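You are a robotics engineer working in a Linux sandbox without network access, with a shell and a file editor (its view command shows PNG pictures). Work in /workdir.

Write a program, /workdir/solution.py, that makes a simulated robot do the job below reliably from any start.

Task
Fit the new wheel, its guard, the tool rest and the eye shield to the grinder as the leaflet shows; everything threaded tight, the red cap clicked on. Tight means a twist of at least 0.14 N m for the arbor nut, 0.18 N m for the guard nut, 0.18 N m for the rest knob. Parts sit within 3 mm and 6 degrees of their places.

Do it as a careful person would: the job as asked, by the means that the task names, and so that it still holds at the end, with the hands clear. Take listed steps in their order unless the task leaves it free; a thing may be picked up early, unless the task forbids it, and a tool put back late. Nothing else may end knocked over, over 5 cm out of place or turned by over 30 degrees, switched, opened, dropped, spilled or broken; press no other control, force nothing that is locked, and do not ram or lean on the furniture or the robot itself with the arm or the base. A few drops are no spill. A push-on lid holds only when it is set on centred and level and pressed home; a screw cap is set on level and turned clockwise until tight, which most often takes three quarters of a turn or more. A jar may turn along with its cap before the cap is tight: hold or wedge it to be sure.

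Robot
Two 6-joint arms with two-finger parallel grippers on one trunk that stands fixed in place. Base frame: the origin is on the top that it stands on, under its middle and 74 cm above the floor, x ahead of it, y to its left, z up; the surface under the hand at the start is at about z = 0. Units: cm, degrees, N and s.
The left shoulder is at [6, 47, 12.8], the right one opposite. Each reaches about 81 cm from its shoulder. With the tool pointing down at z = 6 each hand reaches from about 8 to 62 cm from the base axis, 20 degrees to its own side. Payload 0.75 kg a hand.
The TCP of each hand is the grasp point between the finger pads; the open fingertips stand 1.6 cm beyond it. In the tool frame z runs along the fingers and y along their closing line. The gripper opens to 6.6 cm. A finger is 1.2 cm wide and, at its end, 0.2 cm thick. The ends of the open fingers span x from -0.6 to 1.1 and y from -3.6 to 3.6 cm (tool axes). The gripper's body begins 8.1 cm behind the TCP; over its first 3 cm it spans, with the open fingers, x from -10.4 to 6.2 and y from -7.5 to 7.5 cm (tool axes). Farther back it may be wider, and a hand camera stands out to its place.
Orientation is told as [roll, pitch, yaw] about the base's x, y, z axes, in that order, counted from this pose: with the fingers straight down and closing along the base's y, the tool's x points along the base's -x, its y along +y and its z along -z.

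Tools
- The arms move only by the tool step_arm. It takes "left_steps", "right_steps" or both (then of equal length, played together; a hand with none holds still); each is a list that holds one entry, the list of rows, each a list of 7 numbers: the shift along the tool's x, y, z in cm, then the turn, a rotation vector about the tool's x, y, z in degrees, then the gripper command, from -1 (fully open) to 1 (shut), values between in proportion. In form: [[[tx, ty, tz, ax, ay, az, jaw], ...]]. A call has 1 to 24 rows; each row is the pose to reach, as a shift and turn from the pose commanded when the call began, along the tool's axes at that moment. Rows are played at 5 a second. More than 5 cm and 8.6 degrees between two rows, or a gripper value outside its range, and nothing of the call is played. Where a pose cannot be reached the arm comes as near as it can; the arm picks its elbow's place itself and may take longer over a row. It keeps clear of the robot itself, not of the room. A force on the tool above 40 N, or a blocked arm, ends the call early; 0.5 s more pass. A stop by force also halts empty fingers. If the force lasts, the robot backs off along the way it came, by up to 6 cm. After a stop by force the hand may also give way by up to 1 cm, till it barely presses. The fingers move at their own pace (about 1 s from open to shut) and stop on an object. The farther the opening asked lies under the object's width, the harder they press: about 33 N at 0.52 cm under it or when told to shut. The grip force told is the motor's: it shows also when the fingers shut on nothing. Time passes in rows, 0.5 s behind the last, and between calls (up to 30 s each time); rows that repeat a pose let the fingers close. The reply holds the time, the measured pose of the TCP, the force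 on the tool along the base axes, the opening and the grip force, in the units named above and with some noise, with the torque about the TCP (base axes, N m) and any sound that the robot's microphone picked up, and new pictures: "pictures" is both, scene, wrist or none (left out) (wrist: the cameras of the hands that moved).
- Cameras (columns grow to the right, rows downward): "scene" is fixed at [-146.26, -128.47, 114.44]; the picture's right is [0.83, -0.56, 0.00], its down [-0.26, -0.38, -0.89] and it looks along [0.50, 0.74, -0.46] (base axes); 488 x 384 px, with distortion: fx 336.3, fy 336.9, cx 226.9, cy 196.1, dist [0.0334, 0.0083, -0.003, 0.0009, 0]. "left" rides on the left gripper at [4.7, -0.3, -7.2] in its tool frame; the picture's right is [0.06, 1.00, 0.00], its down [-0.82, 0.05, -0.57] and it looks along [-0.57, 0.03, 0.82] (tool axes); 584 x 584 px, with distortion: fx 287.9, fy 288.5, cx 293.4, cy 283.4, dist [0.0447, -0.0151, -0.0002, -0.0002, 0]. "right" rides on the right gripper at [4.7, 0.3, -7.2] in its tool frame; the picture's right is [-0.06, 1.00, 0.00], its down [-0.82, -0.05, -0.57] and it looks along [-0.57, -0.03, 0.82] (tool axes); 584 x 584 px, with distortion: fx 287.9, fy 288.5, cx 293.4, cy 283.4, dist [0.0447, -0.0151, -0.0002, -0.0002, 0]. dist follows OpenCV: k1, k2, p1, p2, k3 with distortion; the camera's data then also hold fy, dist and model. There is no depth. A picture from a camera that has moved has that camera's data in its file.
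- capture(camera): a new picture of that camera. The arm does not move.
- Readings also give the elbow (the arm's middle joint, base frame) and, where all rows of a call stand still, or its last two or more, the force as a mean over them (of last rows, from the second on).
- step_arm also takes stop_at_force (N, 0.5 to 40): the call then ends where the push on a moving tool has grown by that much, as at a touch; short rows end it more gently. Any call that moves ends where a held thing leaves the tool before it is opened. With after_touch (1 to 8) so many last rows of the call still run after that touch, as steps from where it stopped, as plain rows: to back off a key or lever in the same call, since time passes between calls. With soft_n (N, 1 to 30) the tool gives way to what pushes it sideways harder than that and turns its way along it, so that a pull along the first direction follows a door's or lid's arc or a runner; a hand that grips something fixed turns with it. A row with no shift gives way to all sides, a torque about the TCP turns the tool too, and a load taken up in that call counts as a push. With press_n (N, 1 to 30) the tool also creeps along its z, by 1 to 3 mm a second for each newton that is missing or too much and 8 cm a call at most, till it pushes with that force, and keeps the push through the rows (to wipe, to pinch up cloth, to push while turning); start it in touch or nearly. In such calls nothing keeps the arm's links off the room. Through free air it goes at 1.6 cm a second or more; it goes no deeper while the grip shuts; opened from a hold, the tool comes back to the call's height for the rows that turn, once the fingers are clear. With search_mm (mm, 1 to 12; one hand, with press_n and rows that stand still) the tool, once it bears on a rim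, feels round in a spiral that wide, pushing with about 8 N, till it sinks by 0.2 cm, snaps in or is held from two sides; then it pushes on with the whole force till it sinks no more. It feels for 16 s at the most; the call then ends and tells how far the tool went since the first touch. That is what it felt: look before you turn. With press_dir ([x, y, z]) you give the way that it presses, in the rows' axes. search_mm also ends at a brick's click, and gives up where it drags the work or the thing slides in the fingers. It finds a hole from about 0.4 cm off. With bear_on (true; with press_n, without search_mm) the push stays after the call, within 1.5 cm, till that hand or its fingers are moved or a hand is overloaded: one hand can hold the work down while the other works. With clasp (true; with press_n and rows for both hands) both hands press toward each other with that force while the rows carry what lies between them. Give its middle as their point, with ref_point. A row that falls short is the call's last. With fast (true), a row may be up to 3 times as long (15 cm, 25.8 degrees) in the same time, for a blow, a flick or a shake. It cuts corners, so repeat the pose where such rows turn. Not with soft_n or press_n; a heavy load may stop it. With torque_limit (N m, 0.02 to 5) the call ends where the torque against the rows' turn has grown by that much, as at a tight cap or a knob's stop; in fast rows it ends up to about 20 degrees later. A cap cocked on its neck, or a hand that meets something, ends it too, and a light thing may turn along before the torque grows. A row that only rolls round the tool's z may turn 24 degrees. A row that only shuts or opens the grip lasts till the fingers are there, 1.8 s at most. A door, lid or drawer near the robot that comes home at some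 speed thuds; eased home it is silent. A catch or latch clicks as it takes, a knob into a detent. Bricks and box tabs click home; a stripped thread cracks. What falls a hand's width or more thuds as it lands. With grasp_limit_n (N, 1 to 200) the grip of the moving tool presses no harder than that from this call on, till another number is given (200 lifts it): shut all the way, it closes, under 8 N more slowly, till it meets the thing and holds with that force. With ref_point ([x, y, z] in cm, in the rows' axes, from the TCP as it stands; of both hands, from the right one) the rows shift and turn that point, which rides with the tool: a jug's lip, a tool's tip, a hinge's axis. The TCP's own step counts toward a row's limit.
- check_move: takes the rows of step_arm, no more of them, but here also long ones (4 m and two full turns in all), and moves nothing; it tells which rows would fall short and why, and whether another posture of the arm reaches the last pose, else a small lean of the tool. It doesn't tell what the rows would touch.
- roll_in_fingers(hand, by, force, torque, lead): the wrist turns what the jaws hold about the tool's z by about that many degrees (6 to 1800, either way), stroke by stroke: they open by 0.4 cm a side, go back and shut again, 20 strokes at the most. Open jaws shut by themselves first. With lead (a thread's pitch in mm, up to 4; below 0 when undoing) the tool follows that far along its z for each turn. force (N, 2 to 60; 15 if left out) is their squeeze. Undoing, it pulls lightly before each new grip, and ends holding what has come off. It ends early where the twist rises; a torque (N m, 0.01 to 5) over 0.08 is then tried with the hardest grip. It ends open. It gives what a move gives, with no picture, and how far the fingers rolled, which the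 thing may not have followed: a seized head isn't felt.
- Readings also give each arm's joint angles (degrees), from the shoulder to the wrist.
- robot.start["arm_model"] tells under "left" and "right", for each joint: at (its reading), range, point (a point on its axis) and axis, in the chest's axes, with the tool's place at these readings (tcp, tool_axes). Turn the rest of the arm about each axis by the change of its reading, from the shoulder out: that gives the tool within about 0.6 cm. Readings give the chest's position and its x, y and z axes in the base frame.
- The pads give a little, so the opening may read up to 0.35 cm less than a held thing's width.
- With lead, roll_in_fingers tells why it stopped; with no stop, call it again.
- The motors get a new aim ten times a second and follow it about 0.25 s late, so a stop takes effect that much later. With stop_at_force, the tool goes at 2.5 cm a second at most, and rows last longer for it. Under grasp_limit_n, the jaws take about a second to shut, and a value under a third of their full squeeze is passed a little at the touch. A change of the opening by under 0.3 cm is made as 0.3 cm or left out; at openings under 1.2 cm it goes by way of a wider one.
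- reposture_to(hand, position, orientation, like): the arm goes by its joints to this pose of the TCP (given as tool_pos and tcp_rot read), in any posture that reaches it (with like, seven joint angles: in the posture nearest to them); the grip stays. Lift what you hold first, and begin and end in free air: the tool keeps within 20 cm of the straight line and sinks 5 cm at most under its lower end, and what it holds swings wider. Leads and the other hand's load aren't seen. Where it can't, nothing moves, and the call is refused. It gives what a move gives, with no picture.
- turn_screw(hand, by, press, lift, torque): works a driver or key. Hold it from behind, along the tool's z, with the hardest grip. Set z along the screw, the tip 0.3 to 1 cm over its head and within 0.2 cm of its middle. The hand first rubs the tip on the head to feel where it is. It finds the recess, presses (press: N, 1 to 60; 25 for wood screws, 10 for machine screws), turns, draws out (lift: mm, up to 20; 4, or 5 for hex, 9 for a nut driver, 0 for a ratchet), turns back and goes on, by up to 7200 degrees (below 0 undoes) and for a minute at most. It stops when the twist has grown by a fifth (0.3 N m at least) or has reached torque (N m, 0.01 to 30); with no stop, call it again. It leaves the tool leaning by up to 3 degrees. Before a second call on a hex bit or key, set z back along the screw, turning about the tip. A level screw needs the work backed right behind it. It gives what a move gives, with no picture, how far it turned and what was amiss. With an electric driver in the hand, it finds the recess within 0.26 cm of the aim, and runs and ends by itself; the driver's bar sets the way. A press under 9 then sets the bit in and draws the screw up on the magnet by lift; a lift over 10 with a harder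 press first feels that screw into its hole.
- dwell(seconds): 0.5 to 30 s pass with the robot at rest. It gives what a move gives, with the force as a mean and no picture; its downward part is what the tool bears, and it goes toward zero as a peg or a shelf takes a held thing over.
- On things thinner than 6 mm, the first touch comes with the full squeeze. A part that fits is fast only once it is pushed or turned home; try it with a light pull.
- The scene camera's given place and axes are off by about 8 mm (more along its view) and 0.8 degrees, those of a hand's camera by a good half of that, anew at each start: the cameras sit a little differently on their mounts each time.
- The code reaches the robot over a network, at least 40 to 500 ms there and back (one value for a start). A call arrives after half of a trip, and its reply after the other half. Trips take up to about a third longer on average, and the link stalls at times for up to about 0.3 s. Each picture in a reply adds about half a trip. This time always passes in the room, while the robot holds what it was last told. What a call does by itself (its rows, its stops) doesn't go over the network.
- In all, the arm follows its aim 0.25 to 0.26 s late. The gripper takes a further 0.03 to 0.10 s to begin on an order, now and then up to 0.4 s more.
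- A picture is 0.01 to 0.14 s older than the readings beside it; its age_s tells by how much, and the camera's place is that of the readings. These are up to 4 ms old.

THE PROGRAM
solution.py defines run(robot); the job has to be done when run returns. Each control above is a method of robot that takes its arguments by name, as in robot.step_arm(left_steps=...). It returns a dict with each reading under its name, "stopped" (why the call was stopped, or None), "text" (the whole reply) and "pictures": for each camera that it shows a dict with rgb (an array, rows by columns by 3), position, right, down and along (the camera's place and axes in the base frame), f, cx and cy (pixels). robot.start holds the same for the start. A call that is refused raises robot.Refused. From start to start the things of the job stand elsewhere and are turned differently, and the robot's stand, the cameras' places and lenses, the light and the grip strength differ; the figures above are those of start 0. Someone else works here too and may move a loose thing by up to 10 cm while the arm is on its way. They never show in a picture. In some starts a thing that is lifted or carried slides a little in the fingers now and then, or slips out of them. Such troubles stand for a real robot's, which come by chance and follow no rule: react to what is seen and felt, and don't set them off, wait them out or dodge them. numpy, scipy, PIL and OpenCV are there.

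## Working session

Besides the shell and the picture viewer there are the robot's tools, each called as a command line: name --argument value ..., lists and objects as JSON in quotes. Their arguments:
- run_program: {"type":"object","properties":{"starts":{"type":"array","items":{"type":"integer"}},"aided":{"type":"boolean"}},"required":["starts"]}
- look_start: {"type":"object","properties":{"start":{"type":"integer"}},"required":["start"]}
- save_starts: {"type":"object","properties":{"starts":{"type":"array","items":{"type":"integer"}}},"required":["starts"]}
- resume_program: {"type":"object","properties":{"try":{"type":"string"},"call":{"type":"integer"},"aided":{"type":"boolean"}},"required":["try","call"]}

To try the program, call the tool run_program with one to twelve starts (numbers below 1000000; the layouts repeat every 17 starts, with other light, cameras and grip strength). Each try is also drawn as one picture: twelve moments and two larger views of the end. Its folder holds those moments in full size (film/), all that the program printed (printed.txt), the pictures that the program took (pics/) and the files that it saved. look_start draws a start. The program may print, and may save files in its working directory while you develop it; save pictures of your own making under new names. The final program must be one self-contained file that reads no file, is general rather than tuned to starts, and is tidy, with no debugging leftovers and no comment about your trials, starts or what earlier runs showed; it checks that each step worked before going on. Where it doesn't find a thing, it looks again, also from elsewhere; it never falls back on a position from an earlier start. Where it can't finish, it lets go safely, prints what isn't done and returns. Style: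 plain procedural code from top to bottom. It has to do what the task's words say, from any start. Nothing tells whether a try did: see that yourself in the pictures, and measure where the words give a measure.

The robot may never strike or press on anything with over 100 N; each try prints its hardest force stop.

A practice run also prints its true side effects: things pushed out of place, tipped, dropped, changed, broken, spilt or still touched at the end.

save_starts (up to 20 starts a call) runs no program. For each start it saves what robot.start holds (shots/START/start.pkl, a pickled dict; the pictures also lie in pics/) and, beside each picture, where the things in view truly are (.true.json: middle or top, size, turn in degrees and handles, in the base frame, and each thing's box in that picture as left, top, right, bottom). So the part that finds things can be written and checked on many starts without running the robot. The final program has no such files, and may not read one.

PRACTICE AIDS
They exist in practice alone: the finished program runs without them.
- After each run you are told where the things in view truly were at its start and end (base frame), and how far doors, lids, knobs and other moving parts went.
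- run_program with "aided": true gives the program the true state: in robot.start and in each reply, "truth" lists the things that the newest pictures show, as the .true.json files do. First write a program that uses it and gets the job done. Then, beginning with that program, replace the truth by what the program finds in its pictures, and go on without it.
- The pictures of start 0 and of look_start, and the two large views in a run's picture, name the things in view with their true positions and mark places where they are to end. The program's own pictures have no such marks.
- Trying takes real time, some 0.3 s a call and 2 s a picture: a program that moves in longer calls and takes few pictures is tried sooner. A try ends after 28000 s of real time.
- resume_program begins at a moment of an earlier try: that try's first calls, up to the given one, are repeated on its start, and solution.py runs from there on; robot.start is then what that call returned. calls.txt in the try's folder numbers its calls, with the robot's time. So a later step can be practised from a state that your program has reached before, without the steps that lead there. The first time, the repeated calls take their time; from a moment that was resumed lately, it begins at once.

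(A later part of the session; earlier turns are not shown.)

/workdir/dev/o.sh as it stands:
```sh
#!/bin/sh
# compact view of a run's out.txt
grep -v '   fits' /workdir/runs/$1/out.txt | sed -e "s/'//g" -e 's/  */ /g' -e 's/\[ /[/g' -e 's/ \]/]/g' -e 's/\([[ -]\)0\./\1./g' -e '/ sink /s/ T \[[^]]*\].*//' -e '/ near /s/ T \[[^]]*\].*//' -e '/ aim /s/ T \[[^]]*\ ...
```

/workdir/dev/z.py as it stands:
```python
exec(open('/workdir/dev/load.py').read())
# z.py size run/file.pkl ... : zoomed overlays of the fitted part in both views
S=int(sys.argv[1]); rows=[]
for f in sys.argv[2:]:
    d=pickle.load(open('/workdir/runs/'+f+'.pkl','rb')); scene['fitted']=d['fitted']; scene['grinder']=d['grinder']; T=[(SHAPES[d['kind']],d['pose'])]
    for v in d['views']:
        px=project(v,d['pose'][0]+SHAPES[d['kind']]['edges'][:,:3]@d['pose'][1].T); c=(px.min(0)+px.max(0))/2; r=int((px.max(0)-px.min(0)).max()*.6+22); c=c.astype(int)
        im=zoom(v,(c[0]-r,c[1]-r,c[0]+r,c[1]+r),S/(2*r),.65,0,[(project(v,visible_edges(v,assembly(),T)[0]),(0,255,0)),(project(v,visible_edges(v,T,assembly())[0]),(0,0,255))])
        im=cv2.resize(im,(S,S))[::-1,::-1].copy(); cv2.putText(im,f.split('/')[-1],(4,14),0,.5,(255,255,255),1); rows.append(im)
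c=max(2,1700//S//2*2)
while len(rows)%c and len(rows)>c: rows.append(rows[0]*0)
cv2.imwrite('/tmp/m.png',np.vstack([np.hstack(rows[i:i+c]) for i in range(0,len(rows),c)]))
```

```bash
cd /workdir; sh dev/o.sh 018_start10 170 | sed -n '/===== hood/,/STEP/p' | grep -v -E 'near|close|floor' | head -48; sh dev/o.sh 018_start10 170 | sed -n '/===== cap/,/STEP/p' | grep -v -E 'near|close|floor' | head -30
```

```text
264 ===== hood 1.94 right 40.0 [43.38 -18.71 -.] l0.0 y-1 1208 104
271 picked F [6.2 4.3 -5.1] T [.03 -.06 -.14] w 4.37 [.08 . -.19] rot [.1 .2 .2]
275 measured .59 [.15 .14 -.11 -.39 -.38 -.58] [40.19 2.83 19.7] l0.5 y-1 true [42.3 3.0] z19.5 y-90 t1
275 aim [.1 .02 6.8] rot [-.5 -. -.7] F [8.6 10.8 2.4]
276 sink 18.85 [-.08 -.05 5.9] F [7.3 10. 1.]
277 sink 17.8 [-.03 -.24 4.8] F [6.8 7.2 -.8]
278 measured .56 [.02 -.24 .1 -.16 .34 -.12] [39.95 2.62 17.74] l0.6 y-0 true [42.1 2.8] z17.6 y-90 t1
279 sink 14.35 [-.09 -.17 1.2] F [4.9 8. -.7]
280 sink 13.3 [-.1 .04 .79] F [3.7 5.1 2.]
281 measured .53 [.01 .15 -.12 -.63 -.1 .08] [39.98 2.79 13.73] l0.0 y-0 true [42.1 3.0] z13.5 y-90 t1
281 down False
283 measured .61 [-.03 .12 .05 1.53 -.33 -.16] [40.08 2.86 19.68] l1.6 y-0 true [42.2 2.9] z19.3 y-90 t2
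283 aim [-.01 .04 6.78] rot [1.6 -.2 -.1] F [-5.4 -9.3 -7.3]
284 sink 18.85 [-.07 -.05 5.97] F [1.9 2.4 .6]
285 sink 17.8 [-.13 -.14 4.49] F [-.1 -.2 -2.4]
286 measured .56 [-.02 -.07 .06 -.3 .55 -.31] [39.87 2.8 17.37] l1.3 y-1 true [42.1 2.9] z17.1 y-90 t1
287 sink 14.35 [-.02 -.09 1.51] F [5.8 8.3 -.9]
288 sink 13.3 [-.13 .13 .83] F [7.4 9.3 4.1]
289 measured .54 [-.04 -.03 -.07 -.92 .06 -.23] [39.89 2.73 13.81] l0.2 y-1 true [42.1 2.9] z13.6 y-90 t1
289 down False
291 measured .59 [-.04 -.04 .02 .27 .25 .52] [40.08 2.73 19.77] l0.5 y-0 true [42.3 2.9] z19.5 y-89 t1
291 aim [-. -.08 6.87] rot [.2 .5 .2] F [-4.7 -7.4 -5.7]
292 sink 18.85 [-.06 -.01 5.71] F [2.8 2.5 1.2]
293 sink 17.8 [-.04 .02 4.34] F [4.5 7.4 -.8]
294 measured .55 [.01 -.1 .1 -.52 .29 -.02] [40. 2.96 17.22] l1.1 y-0 true [42.2 3.1] z17.0 y-89 t1
295 sink 14.35 [-.05 .03 1.45] F [4.9 7.5 .]
296 sink 13.3 [-.12 .08 .8] F [5.2 7. 4.]
297 measured .54 [-.05 .05 -.11 -.79 .5 -.34] [39.89 2.76 13.76] l0.5 y-1 true [42.1 2.9] z13.6 y-90 t1
297 down False
299 measured .6 [. .01 -.01 -.02 -.04 .6] [40.23 2.67 19.63] l0.3 y-0 true [42.4 2.9] z19.5 y-89 t0
299 aim [.15 -.14 6.73] rot [-.2 -.2 .2] F [-3.6 -3.9 -7.1]
300 sink 18.85 [-.08 .09 5.78] F [5. 7.7 1.4]
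301 sink 17.8 [-.09 .01 4.69] F [4.5 4.9 -2.2]
302 measured .55 [-.01 -.1 .09 -.16 .41 -.25] [39.91 2.96 17.58] l0.6 y-0 true [42.1 3.0] z17.4 y-89 t1
303 sink 14.35 [-.14 .03 1.51] F [4.1 5. -1.1]
304 sink 13.3 [-.19 .17 .79] F [5.1 7.4 4.2]
305 measured .53 [-.07 -.02 -.08 -1.05 .44 -.31] [39.84 2.83 13.68] l0.8 y-1 true [42.1 2.9] z13.5 y-90 t1
305 down False
307 measured .58 [.01 .06 -.02 .35 -.08 .3] [40.15 2.66 19.38] l0.2 y-0 true [42.3 3.0] z19.2 y-89 t1
307 aim [.07 -.15 6.48] rot [-.1 .2 .2] F [-.6 -.1 -7.1]
308 sink 18.85 [-.03 -.05 5.83] F [6.8 8.2 1.1]
309 sink 17.8 [-.15 -.07 5.05] F [5.2 8. -1.4]
310 measured .57 [-.09 -.42 .2 -.51 .1 -.72] [39.78 2.75 17.95] l0.7 y-0 true [42.1 3.0] z17.8 y-89 t0
311 sink 14.35 [-.03 -.06 1.76] F [3.2 4.9 .2]
312 sink 13.3 [-.02 .22 .86] F [.9 1.2 6.]
313 measured .54 [.11 .17 -.15 -1.76 -.34 .08] [40.13 2.92 13.88] l1.4 y-0 true [42.3 3.2] z13.7 y-89 t1
313 down False
315 measured .62 [.04 .11 -.01 .58 -.28 .6] [40.13 2.88 19.81] l0.7 y0 true [42.2 3.1] z19.5 y-89 t1
648 ===== cap .0 left 10.0 [25.22 40.31 .] l0.0 y108 2689 173
655 picked F [1.5 -.2 -4.9] T [-.04 -.11 -.02] w 1.59 [.07 . -.12] rot [. .3 .2]
659 measured .6 [.24 .01 -.62 1.12 5.59 .01] [32.47 9.33 19.86] l5.9 y-13 true [32.3 9.5] z20.3 y-63 t0
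659 aim [.14 .21 1.66] rot [1.3 5.7 -.1] F [2.4 -2.4 2.4]
661 measured .57 [. -. -.01 -.01 -.42 -.] [32.3 9.18 20.52] l0.4 y-12 true [32.0 9.3] z20.9 y-63 t6
661 aim [-.03 .06 2.32] rot [.1 -.3 .] F [3.8 -8. 2.8]
662 sink 19.5 [-.04 .08 1.22] F [3.7 -7.2 2.7]
663 sink 18.6 [-.1 .13 .29] F [3.5 -2.6 2.3]
663 cap true [32.0 9.4] z18.9 y-63 t5
664 sink 18.15 [.05 -.08 .15] F [-.9 -.5 5.3]
664 cap true [32.1 9.2] z18.7 y-63 t6
665 sink 17.75 [.34 -. -.38] F [2.2 -1.4 3.3]
665 cap true [32.4 9.3] z18.2 y-63 t6
666 sink 17.35 [.35 -.02 -.46] F [4.3 -3. 11.1]
666 cap true [32.4 9.2] z18.1 y-63 t6
667 sink 17.05 [.39 -.04 -.47] F [2.9 -3.1 16.2]
667 cap true [32.4 9.2] z18.1 y-63 t6
667 down False
669 measured .55 [-.06 .02 .1 -.08 -.31 -.] [32.25 9.15 20.38] l0.5 y-12 true [32.1 9.3] z20.6 y-63 t5
669 aim [-.08 .02 2.18] rot [-.1 -.5 .1] F [-3.8 6.4 -4.]
670 sink 19.5 [-.06 -.04 1.3] F [1.8 -.9 3.7]
671 sink 18.6 [.06 .02 .3] F [-.3 .6 .8]
671 cap true [32.2 9.3] z18.8 y-63 t5
672 sink 18.15 [.19 . .11] F [4.8 -6.2 7.1]
672 cap true [32.3 9.2] z18.6 y-63 t5
673 sink 17.75 [.27 -.01 -.3] F [5.4 -5.4 6.3]
673 cap true [32.4 9.2] z18.2 y-63 t5
674 sink 17.35 [.28 -.02 -.37] F [4.7 -4.8 7.7]
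674 cap true [32.4 9.2] z18.1 y-63 t6
675 sink 17.05 [.31 -.03 -.39] F [1.8 -2.9 16.4]
```

```bash
cd /workdir; for s in 0 1 2 3 5 6 7 8 9 10 11; do echo "$s: $(sh dev/o.sh 018_start$s 170 | sed -n '/===== collar/,/STEP/p' | grep -E '=====|floor|sink 13|seen|down F' | sed -e 's/^[0-9]* //' -e 's/===== collar [.0-9]* \([a-z]\)[a-z]* \([-0-9.]*\).*/\1\2/' -e 's/floor \(...\).*/f\1/' -e 's/sink \([0-9.]*\) \[[^ ]* [^ ]* \([^]]*\)\] F \[[^ ]* [^ ]* \([^]]*\)\]/s\1:\2 F\3/' -e 's/seen [.0-9]* \[[^ ]* [^ ]* \([^]]*\)\].*/seen \1/' | tr '\n' ' ')"; done;  python dev/z.py 400 018_start4/aim083 018_start4/aim091
```

```text
0: l30.0 f.09 down False f.30 s13.2:.12 F6.8 seen -.01 
1: r10.0 floor .0 s13.2:.11 F3.5 seen -.04 
2: l20.0 f.19 s13.2:.11 F1.5 seen -.01 
3: r20.0 floor .0 s13.2:.24 F1.5 seen -.03 
5: l20.0 f.19 s13.2:-.02 F7.5 seen .01 
6: l20.0 floor .0 s13.2:.08 F5.9 seen -.02 
7: l10.0 f.09 s13.2:.48 F. s13.0:.03 F6.8 seen -. 
8: l-30.0 f.19 s13.2:.6 F3.1 s13.1:.48 F1.8 s13.1:.29 F2.4 s13.1:.16 F3.7 seen -.03 
9: l20.0 f.30 down False f.30 s13.2:.1 F3.5 seen -.02 
10: l20.0 floor .0 s13.2:.14 F3. seen -.02 
11: r20.0 f.09 s13.2:-.01 F2.8 seen .02 
```

View /tmp/m.png

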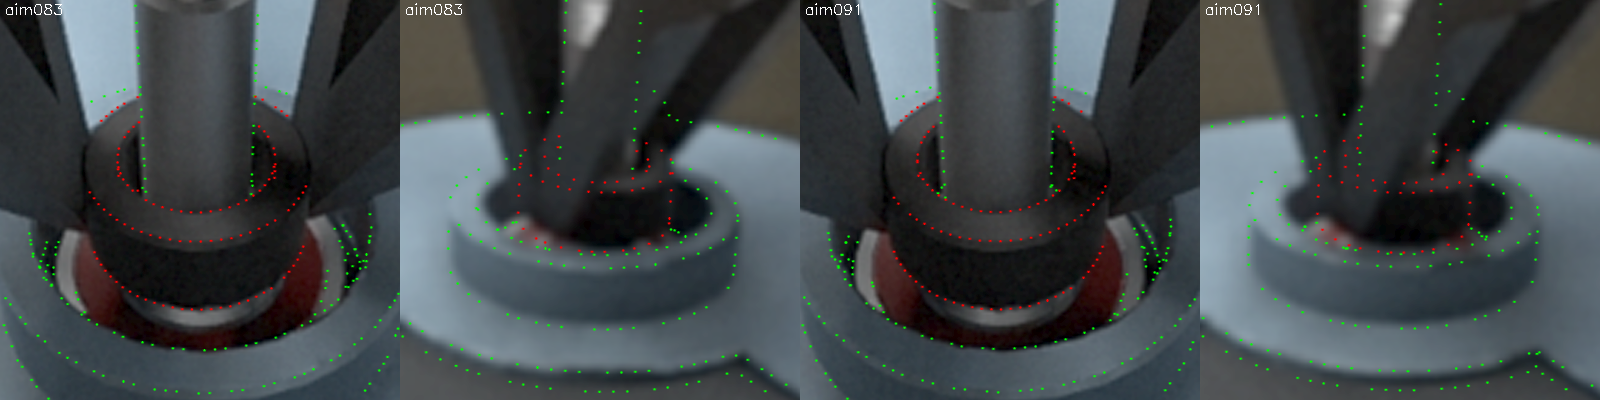

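```bash
cd /workdir; grep -A1 -E '^(659|661|669) +fits' runs/018_start10/out.txt | cut -c1-150; ls runs/018_start{2,5,6,9}/aim* | awk -F/ '{a[$2]=$3} END{for(k in a) print k"/"a[k]}' | sed 's/.pkl//' > /tmp/caps; python dev/z.py 400 018_start10/aim659 018_start10/aim669 $(head -2 /tmp/caps); cat src/s3b_fit.py
```

```text
659    fits [0.55, 0.55, 0.6, 0.6]
659 measured 0.6 [ 0.24  0.01 -0.62  1.12  5.59  0.01] [32.47  9.33 19.86] l5.9 y-13 true [32.3, 9.5] z20.3 y-63 t0
--
661    fits [0.57, 0.59, 0.43, 0.42]
661 measured 0.57 [ 0.   -0.   -0.01 -0.01 -0.42 -0.  ] [32.3   9.18 20.52] l0.4 y-12 true [32.0, 9.3] z20.9 y-63 t6
--
669    fits [0.55, 0.54, 0.53, 0.59]
669 measured 0.55 [-0.06  0.02  0.1  -0.08 -0.31 -0.  ] [32.25  9.15 20.38] l0.5 y-12 true [32.1, 9.3] z20.6 y-63 t5


# ----------------------------------------------------------------------------- fitting models to edges

# Weighs a change of colour more than one of brightness.
COLOUR_WEIGHTS = np.float32(np.eye(3) * 3 - 2 / 3) / np.float32(math.sqrt(3))


def visible_edges(view, things, others=(), spacing=3., most=2000):
    """Points and tangents of the things' edges that the view should show, some pixels apart."""
    eye, found = view['pose'][0], []
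    for shape, (origin, axes) in things:
        edges = shape['edges']
        sight = (eye - origin) @ axes - edges[:, :3]
        first, second = (sight * edges[:, 6:9]).sum(1) > 0, (sight * edges[:, 9:12]).sum(1) > 0
        edges = edges[np.where(edges[:, 12] > 0, first != second, first | second)]
        points, tangents = origin + edges[:, :3] @ axes.T, edges[:, 3:6] @ axes.T
        pixels = project(view, points)
        length = np.linalg.norm(project(view, points + EDGE_STEP * tangents) - pixels, axis=1) * in_picture(view, pixels)
        keep = np.diff(np.floor(np.cumsum(np.minimum(length, spacing)) / spacing), prepend=0) > 0
        lift = .025 * (edges[keep, 6:9] + edges[keep, 9:12] * (1, 1, 0) + (0, 0, .5)) @ axes.T
        found.append(np.c_[points[keep], tangents[keep], points[keep] + lift])
    found = np.vstack(found)
    found = found[np.linspace(0, len(found) - 1, min(most, len(found))).astype(int)]
    found = found[~behind_fingers(view, found[:, :3])]
    found = found[~hidden_by(list(things) + list(others), found[:, 6:], eye)]
    return found[:, :3], found[:, 3:6]


def edge_normals(view, points, tangents):
    pixels = project(view, points)
    along = project(view, points + .02 * tangents) - pixels
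    return pixels, along[:, ::-1] * (1, -1) / (np.linalg.norm(along, axis=1)[:, None] + 1e-9)


def plainness(strength):
    """From the square of a relative change in colour, how plain an edge is, from 0 to 1."""
    return strength / (strength + .11 ** 2)


def edge_peaks(view, pixels, normals, reach):
    """For each point, the three plainest edges across it: their offsets in pixels and their weights."""
    steps = np.arange(-reach - 1.5, reach + 1.6, .5)
    lines = pixels[:, None] + steps[None, :, None] * normals[:, None]
    beside = normals[:, None, ::-1] * (1, -1)
    colours = sum(sample(view['rgb'], lines + shift * beside).astype(np.float32) for shift in (-1.6, -.55, .55, 1.6)) / 4
    change = (colours[:, 4:] - colours[:, :-4]) @ COLOUR_WEIGHTS
    size = np.sqrt(np.einsum('ijk,ijk->ij', change, change))
    weight = plainness((size / ((colours[:, 4:] + colours[:, :-4]) @ np.full(3, 1 / 6) + 14)) ** 2) * in_picture(view, lines[:, 2:-2], 2)
    before, here, after = size[:, :-2], size[:, 1:-1], size[:, 2:]
    weight = weight[:, 1:-1] * ((here > before) & (here >= after))
    offset = steps[3:-3] + .25 * np.clip((before - after) / np.minimum(before - 2 * here + after, -1e-6), -1, 1)
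    best = np.argsort(-weight * np.exp(-(offset / reach) ** 2), axis=1)[:, :3]
    return np.take_along_axis(offset, best, 1), np.take_along_axis(weight, best, 1)


def moved(pose, step):
    """The pose shifted and turned about its own origin."""
    return pose[0] + step[:3], rot_vec(step[3:]) @ pose[1]


def pixel_slopes(view, points, centre):
    """How the points' pixels move for each of the six steps of a body that turns about centre."""
    pixels = project(view, points)
    shift = np.stack([project(view, points + .01 * unit) - pixels for unit in np.eye(3)], -1) / .01
    return np.concatenate([shift, np.radians(np.cross((points - centre)[:, None], shift))], -1)


def refine(sights, pose, spread, reaches=(4., 2.5, 1.5), prior=None):
    """Pulls a body onto the edges in its pictures.

    sights holds (view, points, tangents) for the body at pose; spread tells how unsure each of its six
    steps from prior is (or, as rows, by which steps it is likely to be off). Returns the pose, how well the edges agree (0 to 1), and the steps' covariance.
    """
    sights = [(view, (points - pose[0]) @ pose[1], tangents @ pose[1]) for view, points, tangents in sights if len(points)]
    ways = np.diag(spread) if np.ndim(spread) == 1 else spread
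    prior, stiffness = prior or pose, np.linalg.inv(ways.T @ ways + 1e-8 * np.eye(6))
    if not sights:
        return pose, 0., np.linalg.inv(stiffness)
    for reach in reaches:
        parts = []
        for view, points, tangents in sights:
            points = pose[0] + points @ pose[1].T
            pixels, normals = edge_normals(view, points, tangents @ pose[1].T)
            parts.append((np.einsum('ni,nik->nk', normals, pixel_slopes(view, points, pose[0])), *edge_peaks(view, pixels, normals, reach + 1)))
        slopes, offsets, weights = [np.vstack(column) for column in zip(*parts)]
        step, so_far = np.zeros(6), pose_error(pose, prior)
        for blur in np.maximum(np.array([.6, .6, .45, .45, .35, .35]) * reach, .6):
            miss = offsets - (slopes @ step)[:, None]
            share = weights * np.exp(-.5 * (miss / blur) ** 2)
            agreement = (weights * np.exp(-.5 * (miss / .9) ** 2)).max(1).mean()
            share /= share.sum(1, keepdims=True) + .25
            normal = slopes.T @ (slopes * share.sum(1)[:, None]) / (2 * blur) ** 2 + stiffness
            step = step + np.linalg.solve(normal, slopes.T @ (share * miss).sum(1) / (2 * blur) ** 2 - stiffness @ (so_far + step))
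        pose = moved(pose, step)
    return pose, float(agreement), np.linalg.inv(normal)


def edge_maps(view, low, high, blur):
    """Plainness of edges in eight directions, for a window of the picture."""
    window = cv2.GaussianBlur(view['rgb'][low[1]:high[1], low[0]:high[0]].astype(np.float32), (0, 0), .8)
    across, down = [cv2.transform(cv2.Sobel(window, -1, *order, scale=.3), COLOUR_WEIGHTS) for order in ((1, 0), (0, 1))]
    total = np.ones((1, 3), np.float32)
    level = (cv2.transform(window, total) / 3 + 14) ** 2
    xx, xy, yy = [cv2.transform(a * b, total) / level for a, b in ((across, across), (across, down), (down, down))]
    maps = [plainness(xx * math.cos(a) ** 2 + xy * math.sin(2 * a) + yy * math.sin(a) ** 2) for a in np.arange(8) * math.pi / 8]
    maps = [np.maximum(maps[k] - .7 * maps[(k + 4) % 8], 0) for k in range(8)]
    return np.stack([cv2.GaussianBlur(layer, (0, 0), blur) for layer in maps])


def edge_scores(sights, pose, steps, blur):
    """Scores many small steps of a body by the edges under its outline."""
    total, count = np.zeros(len(steps)), 0
    for view, points, tangents in sights:
        if len(points) < 4:
            continue
        pixels, normals = edge_normals(view, points, tangents)
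        layer = np.round(np.arctan2(normals[:, 1], normals[:, 0]) * 8 / math.pi).astype(int) % 8
        spots = (pixel_slopes(view, points, pose[0]).astype(np.float32) @ steps.T.astype(np.float32) + pixels[..., None].astype(np.float32) + .5).astype(np.int32)
        columns, rows = np.clip(spots[:, 0], 0, view['rgb'].shape[1] - 1), np.clip(spots[:, 1], 0, view['rgb'].shape[0] - 1)
        low = max(columns.min() - 4, 0), max(rows.min() - 4, 0)
        maps = edge_maps(view, low, (columns.max() + 5, rows.max() + 5), blur)
        total += maps[layer[:, None], rows - low[1], columns - low[0]].sum(0)
        count += len(points)
    return total / max(count, 1)


def search(sights, pose, steps, blur=1.):
    return moved(pose, steps[edge_scores(sights, pose, steps, blur).argmax()])


def home_in(sights, pose, ways):
    """Searches at random, from coarse to fine; the rows of ways are the steps by which the body is likely to be off."""
    chance, best = np.random.default_rng(0), np.zeros((1, len(ways)))
    for blur, width in ((2.5, 1.), (1.8, .4), (1.3, .2), (1., .09)):
        draws = np.repeat(best, 2500 // len(best), 0)
        draws = np.vstack([best, draws + width * chance.normal(size=draws.shape)])
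        scores = edge_scores(sights, pose, draws @ ways, blur)
        best = draws[np.argsort(.004 * (draws ** 2).sum(1) - scores / (scores.max() + 1e-9))[:25]]
    return moved(pose, best[0] @ ways)


def step_grid(*axes):
    """All combinations of steps; each axis is (reach, step), or None where the body does not move."""
    values = [np.arange(-round(a[0] / a[1]), round(a[0] / a[1]) + 1) * a[1] if a else [0.] for a in axes + (None,) * (6 - len(axes))]
    grid = np.stack(np.meshgrid(*values), -1).reshape(-1, 6)
    return grid[np.argsort(np.abs(grid).sum(1), kind='stable')]


def sights_of(views, things, others=(), spacing=3.):
    return [(view, *visible_edges(view, things, others, spacing)) for view in views]
```

View /tmp/m.png

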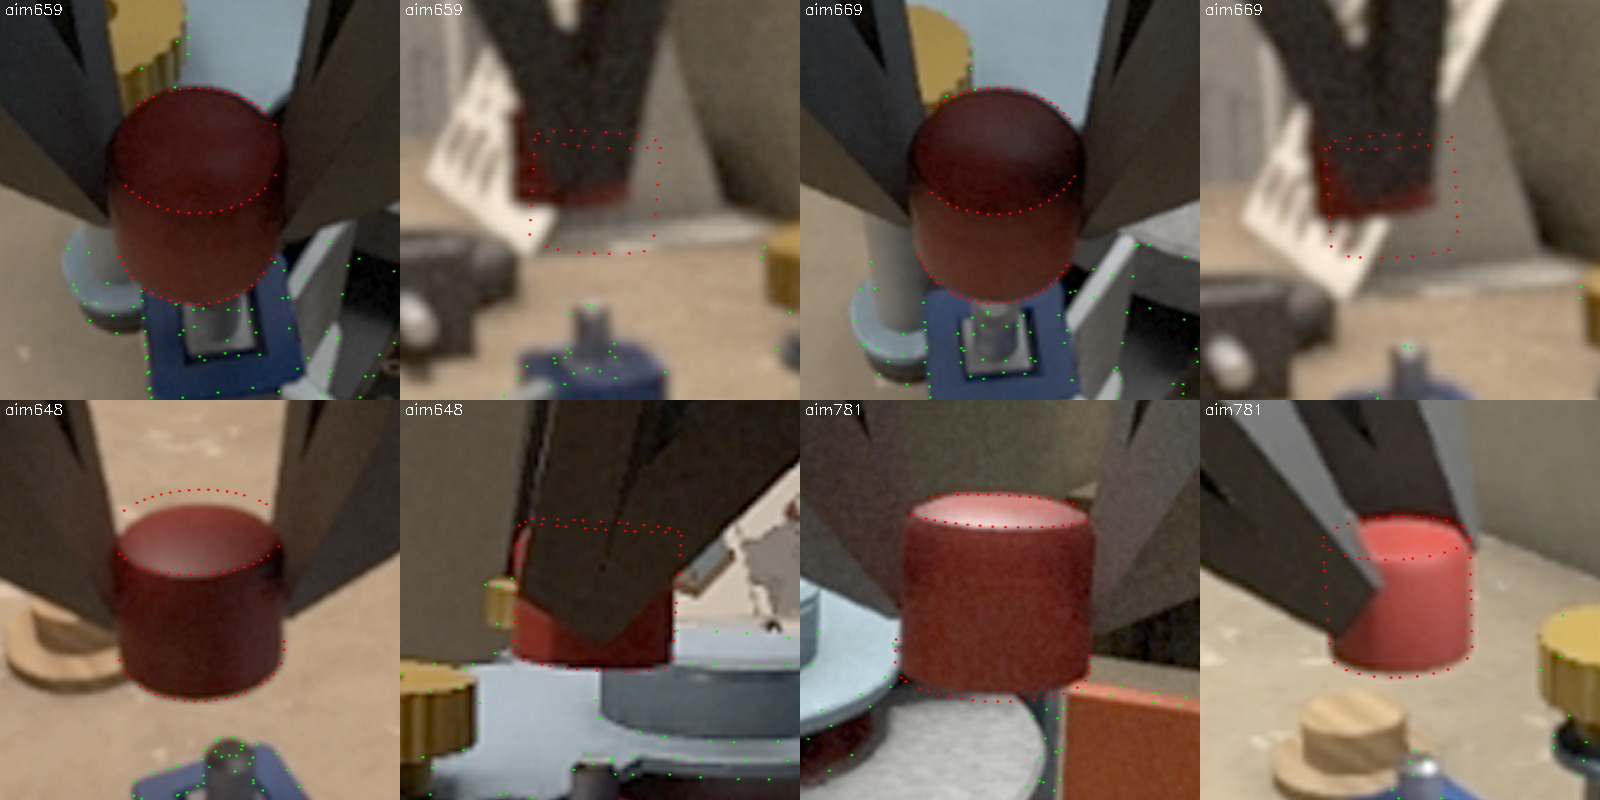

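```bash
cd /workdir && wc -l src/* && ls dev && cat dev/build.sh && cat dev/dbg.py
```

```text
   169 src/s1_kin.py
   128 src/s2a_solids.py
    23 src/s2b_hand.py
    76 src/s2c_models.py
    60 src/s3_cam.py
   151 src/s3b_fit.py
   138 src/s4_cal.py
   204 src/s5_find.py
   173 src/s6_room.py
   155 src/s6b_move.py
   188 src/s7_plan.py
   108 src/s8_survey.py
   300 src/s9_handle.py
   178 src/t1_job.py
  2051 total
align.pkl
base0.py
build.sh
cal0.pkl
cal1.pkl
cal10.pkl
cal11.pkl
cal12.pkl
cal13.pkl
cal14.pkl
cal15.pkl
cal16.pkl
cal2.pkl
cal3.pkl
cal4.pkl
cal5.pkl
cal6.pkl
cal7.pkl
cal8.pkl
cal9.pkl
camu.py
data.py
dbg.py
detect_all.py
e1.py
e2.py
e3.py
e4.py
e5.py
e6.py
fit_close.py
fit_finger.py
fit_grinder.py
fit_parts.py
gp.pkl
lag.py
load.py
lp.pkl
m.py
mkstate.py
mont.py
nuts.py
o.sh
sfm.py
truth.pkl
v.py
x2.py
x_base.py
x_survey.py
z.py
zr.py
#!/bin/sh
# usage: build.sh [extra files...]  -> solution.py
cd /workdir; cat src/[st]*.py "$@" > solution.py; python -m py_compile solution.py


import pickle,time,os
np.set_printoptions(precision=2,suppress=True,linewidth=200)
OUT=open('out.txt','w'); CALLS=[]; T0=time.time()
def say(*a): print(len(CALLS),*a,file=OUT,flush=True)
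class Spy:
    def __init__(s,r): s.r=r; s.start=r.start; s.Refused=r.Refused; s.last=r.start
    def __getattr__(s,n):
        f=getattr(s.r,n)
        def g(**k):
            r=f(**k); CALLS.append((n,{a:b for a,b in k.items() if not a.endswith('_steps')},[h for h in HANDS if h+'_steps' in k],{h:arms[h]['command'] for h in HANDS},{a:b for a,b in r.items() if a not in('pictures','text')}))
            if 'time' in r and n!='capture': s.last=r
            odd={a:r[a] for a in r if not a.startswith(('left_','right_','chest')) and 'joints allow' not in a and a not in('text','truth','pictures','time','stops so far') and r[a] is not None}
            if odd and n!='capture': say('  !',n,odd.get('stopped') or odd)
            return r
        return g
def dump(name='state'):
    strip=lambda T:[(('GRINDER' if m is GRINDER else 'LEAFLET' if m is LEAFLET else 'LEAFLET_FOOT'),p) for m,p in T[3:]]
    pickle.dump(dict(cal=calibration,scene={**scene,'fixed':strip(scene['fixed'])},arms=arms,tone=table_tone,n=len(CALLS)),open(name+'.pkl','wb'))
def restore(f):
    d=pickle.load(open(f,'rb')); calibration.update(d['cal']); table_tone.update(d['tone']); [arms[h].update(d['arms'][h]) for h in HANDS]; scene.update(d['scene']); scene['fixed']=ROBOT+[(globals()[n],p) for n,p in d['scene']['fixed']]
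def savecalls(): pickle.dump(CALLS,open('calls.pkl','wb'))
def shot(name,view,T,others=(),k=1.5):
    im=cv2.resize(view['rgb'][...,::-1],None,fx=k,fy=k,interpolation=cv2.INTER_CUBIC); im=(255*(im/255.)**.75).astype(np.uint8)
    for t,col in T:
        for p in (project(view,visible_edges(view,t,[x for u,_ in T if u is not t for x in u]+list(others))[0])+.5)*k-.5: cv2.circle(im,(int(p[0]*16),int(p[1]*16)),8,col,-1,cv2.LINE_AA,4)
    cv2.imwrite(name+'.jpg',im[::-1,::-1],[1,88])
def keepviews(name,views,**k): pickle.dump(dict(views=views,**k),open(name+'.pkl','wb'))
NAME={'guard back':'guard back','shaft collar':'collar','wheel flange':'flange','wheel bush':'bush','new grinding wheel':'wheel','guard sleeve':'sleeve','guard hood':'hood','tool rest':'tool rest','spark guard':'spark guard','eye shield':'eye shield','arbor nut':'arbor nut','guard nut':'guard nut','peg board':'peg board','post cap':'cap','rest knob':'knob','motor bearing':'bearing','wheel block':'block'}
def pp(pose,rel=None):
    if rel is not None: return f"{pose[0]-rel[0]} rot {vec_of(pose[1]@rel[1].T).round(1)}"
    return f"{pose[0]} l{lean_of(pose):.1f} y{yaw_of(pose):.0f}"
def truth(kind,near=None):
    T=[t for t in (CALLS[-1][4].get('truth') or []) if NAME.get(t['name'])==kind]
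    if near is not None: T=sorted(T,key=lambda t:norm(np.array(t['centre'])-near))[:1]
    return 'true '+' '.join(f"{t['centre'][:2]} z{t['foot_top_z'][0]} y{t['yaw']:.0f} t{t['tilt']}" for t in T)
def forces(h):
    r=[c[4] for c in CALLS if 'time' in c[4] and h+'_wrist_force' in c[4]][-1]; return f"F {np.array(r[h+'_wrist_force'])} T {np.array(r[h+'_ft_torque'])} w {r[h+'_gripper_width']} g {r[h+'_finger_force']}"
def shots(name,views,hand,thing=None):
    thing=thing or (SHAPES[arms[hand]['part']['kind']],held_pose(hand))
    keepviews(f'{name}{len(CALLS):03d}',views,pose=thing[1],arms=arms,cal=calibration,fitted=scene['fitted'],grinder=scene['grinder'],kind=[k for k in SHAPES if SHAPES[k] is thing[0]][0])
LADDER=False; LADDERS=(0,5)
def started(robot):
    global LADDER
    W=list(WANTED); [W.remove(p['kind']) for p in scene['loose'] if p['kind'] in W]; say('missing',W,round(time.time()-T0))
    LADDER=int(os.getcwd().split('start')[-1].split('_')[0]) in LADDERS
    dump()
def finished(i): say('STEP',i,STEPS[i][0],round(time.time()-T0)); dump(f'after{i}'); savecalls()
```

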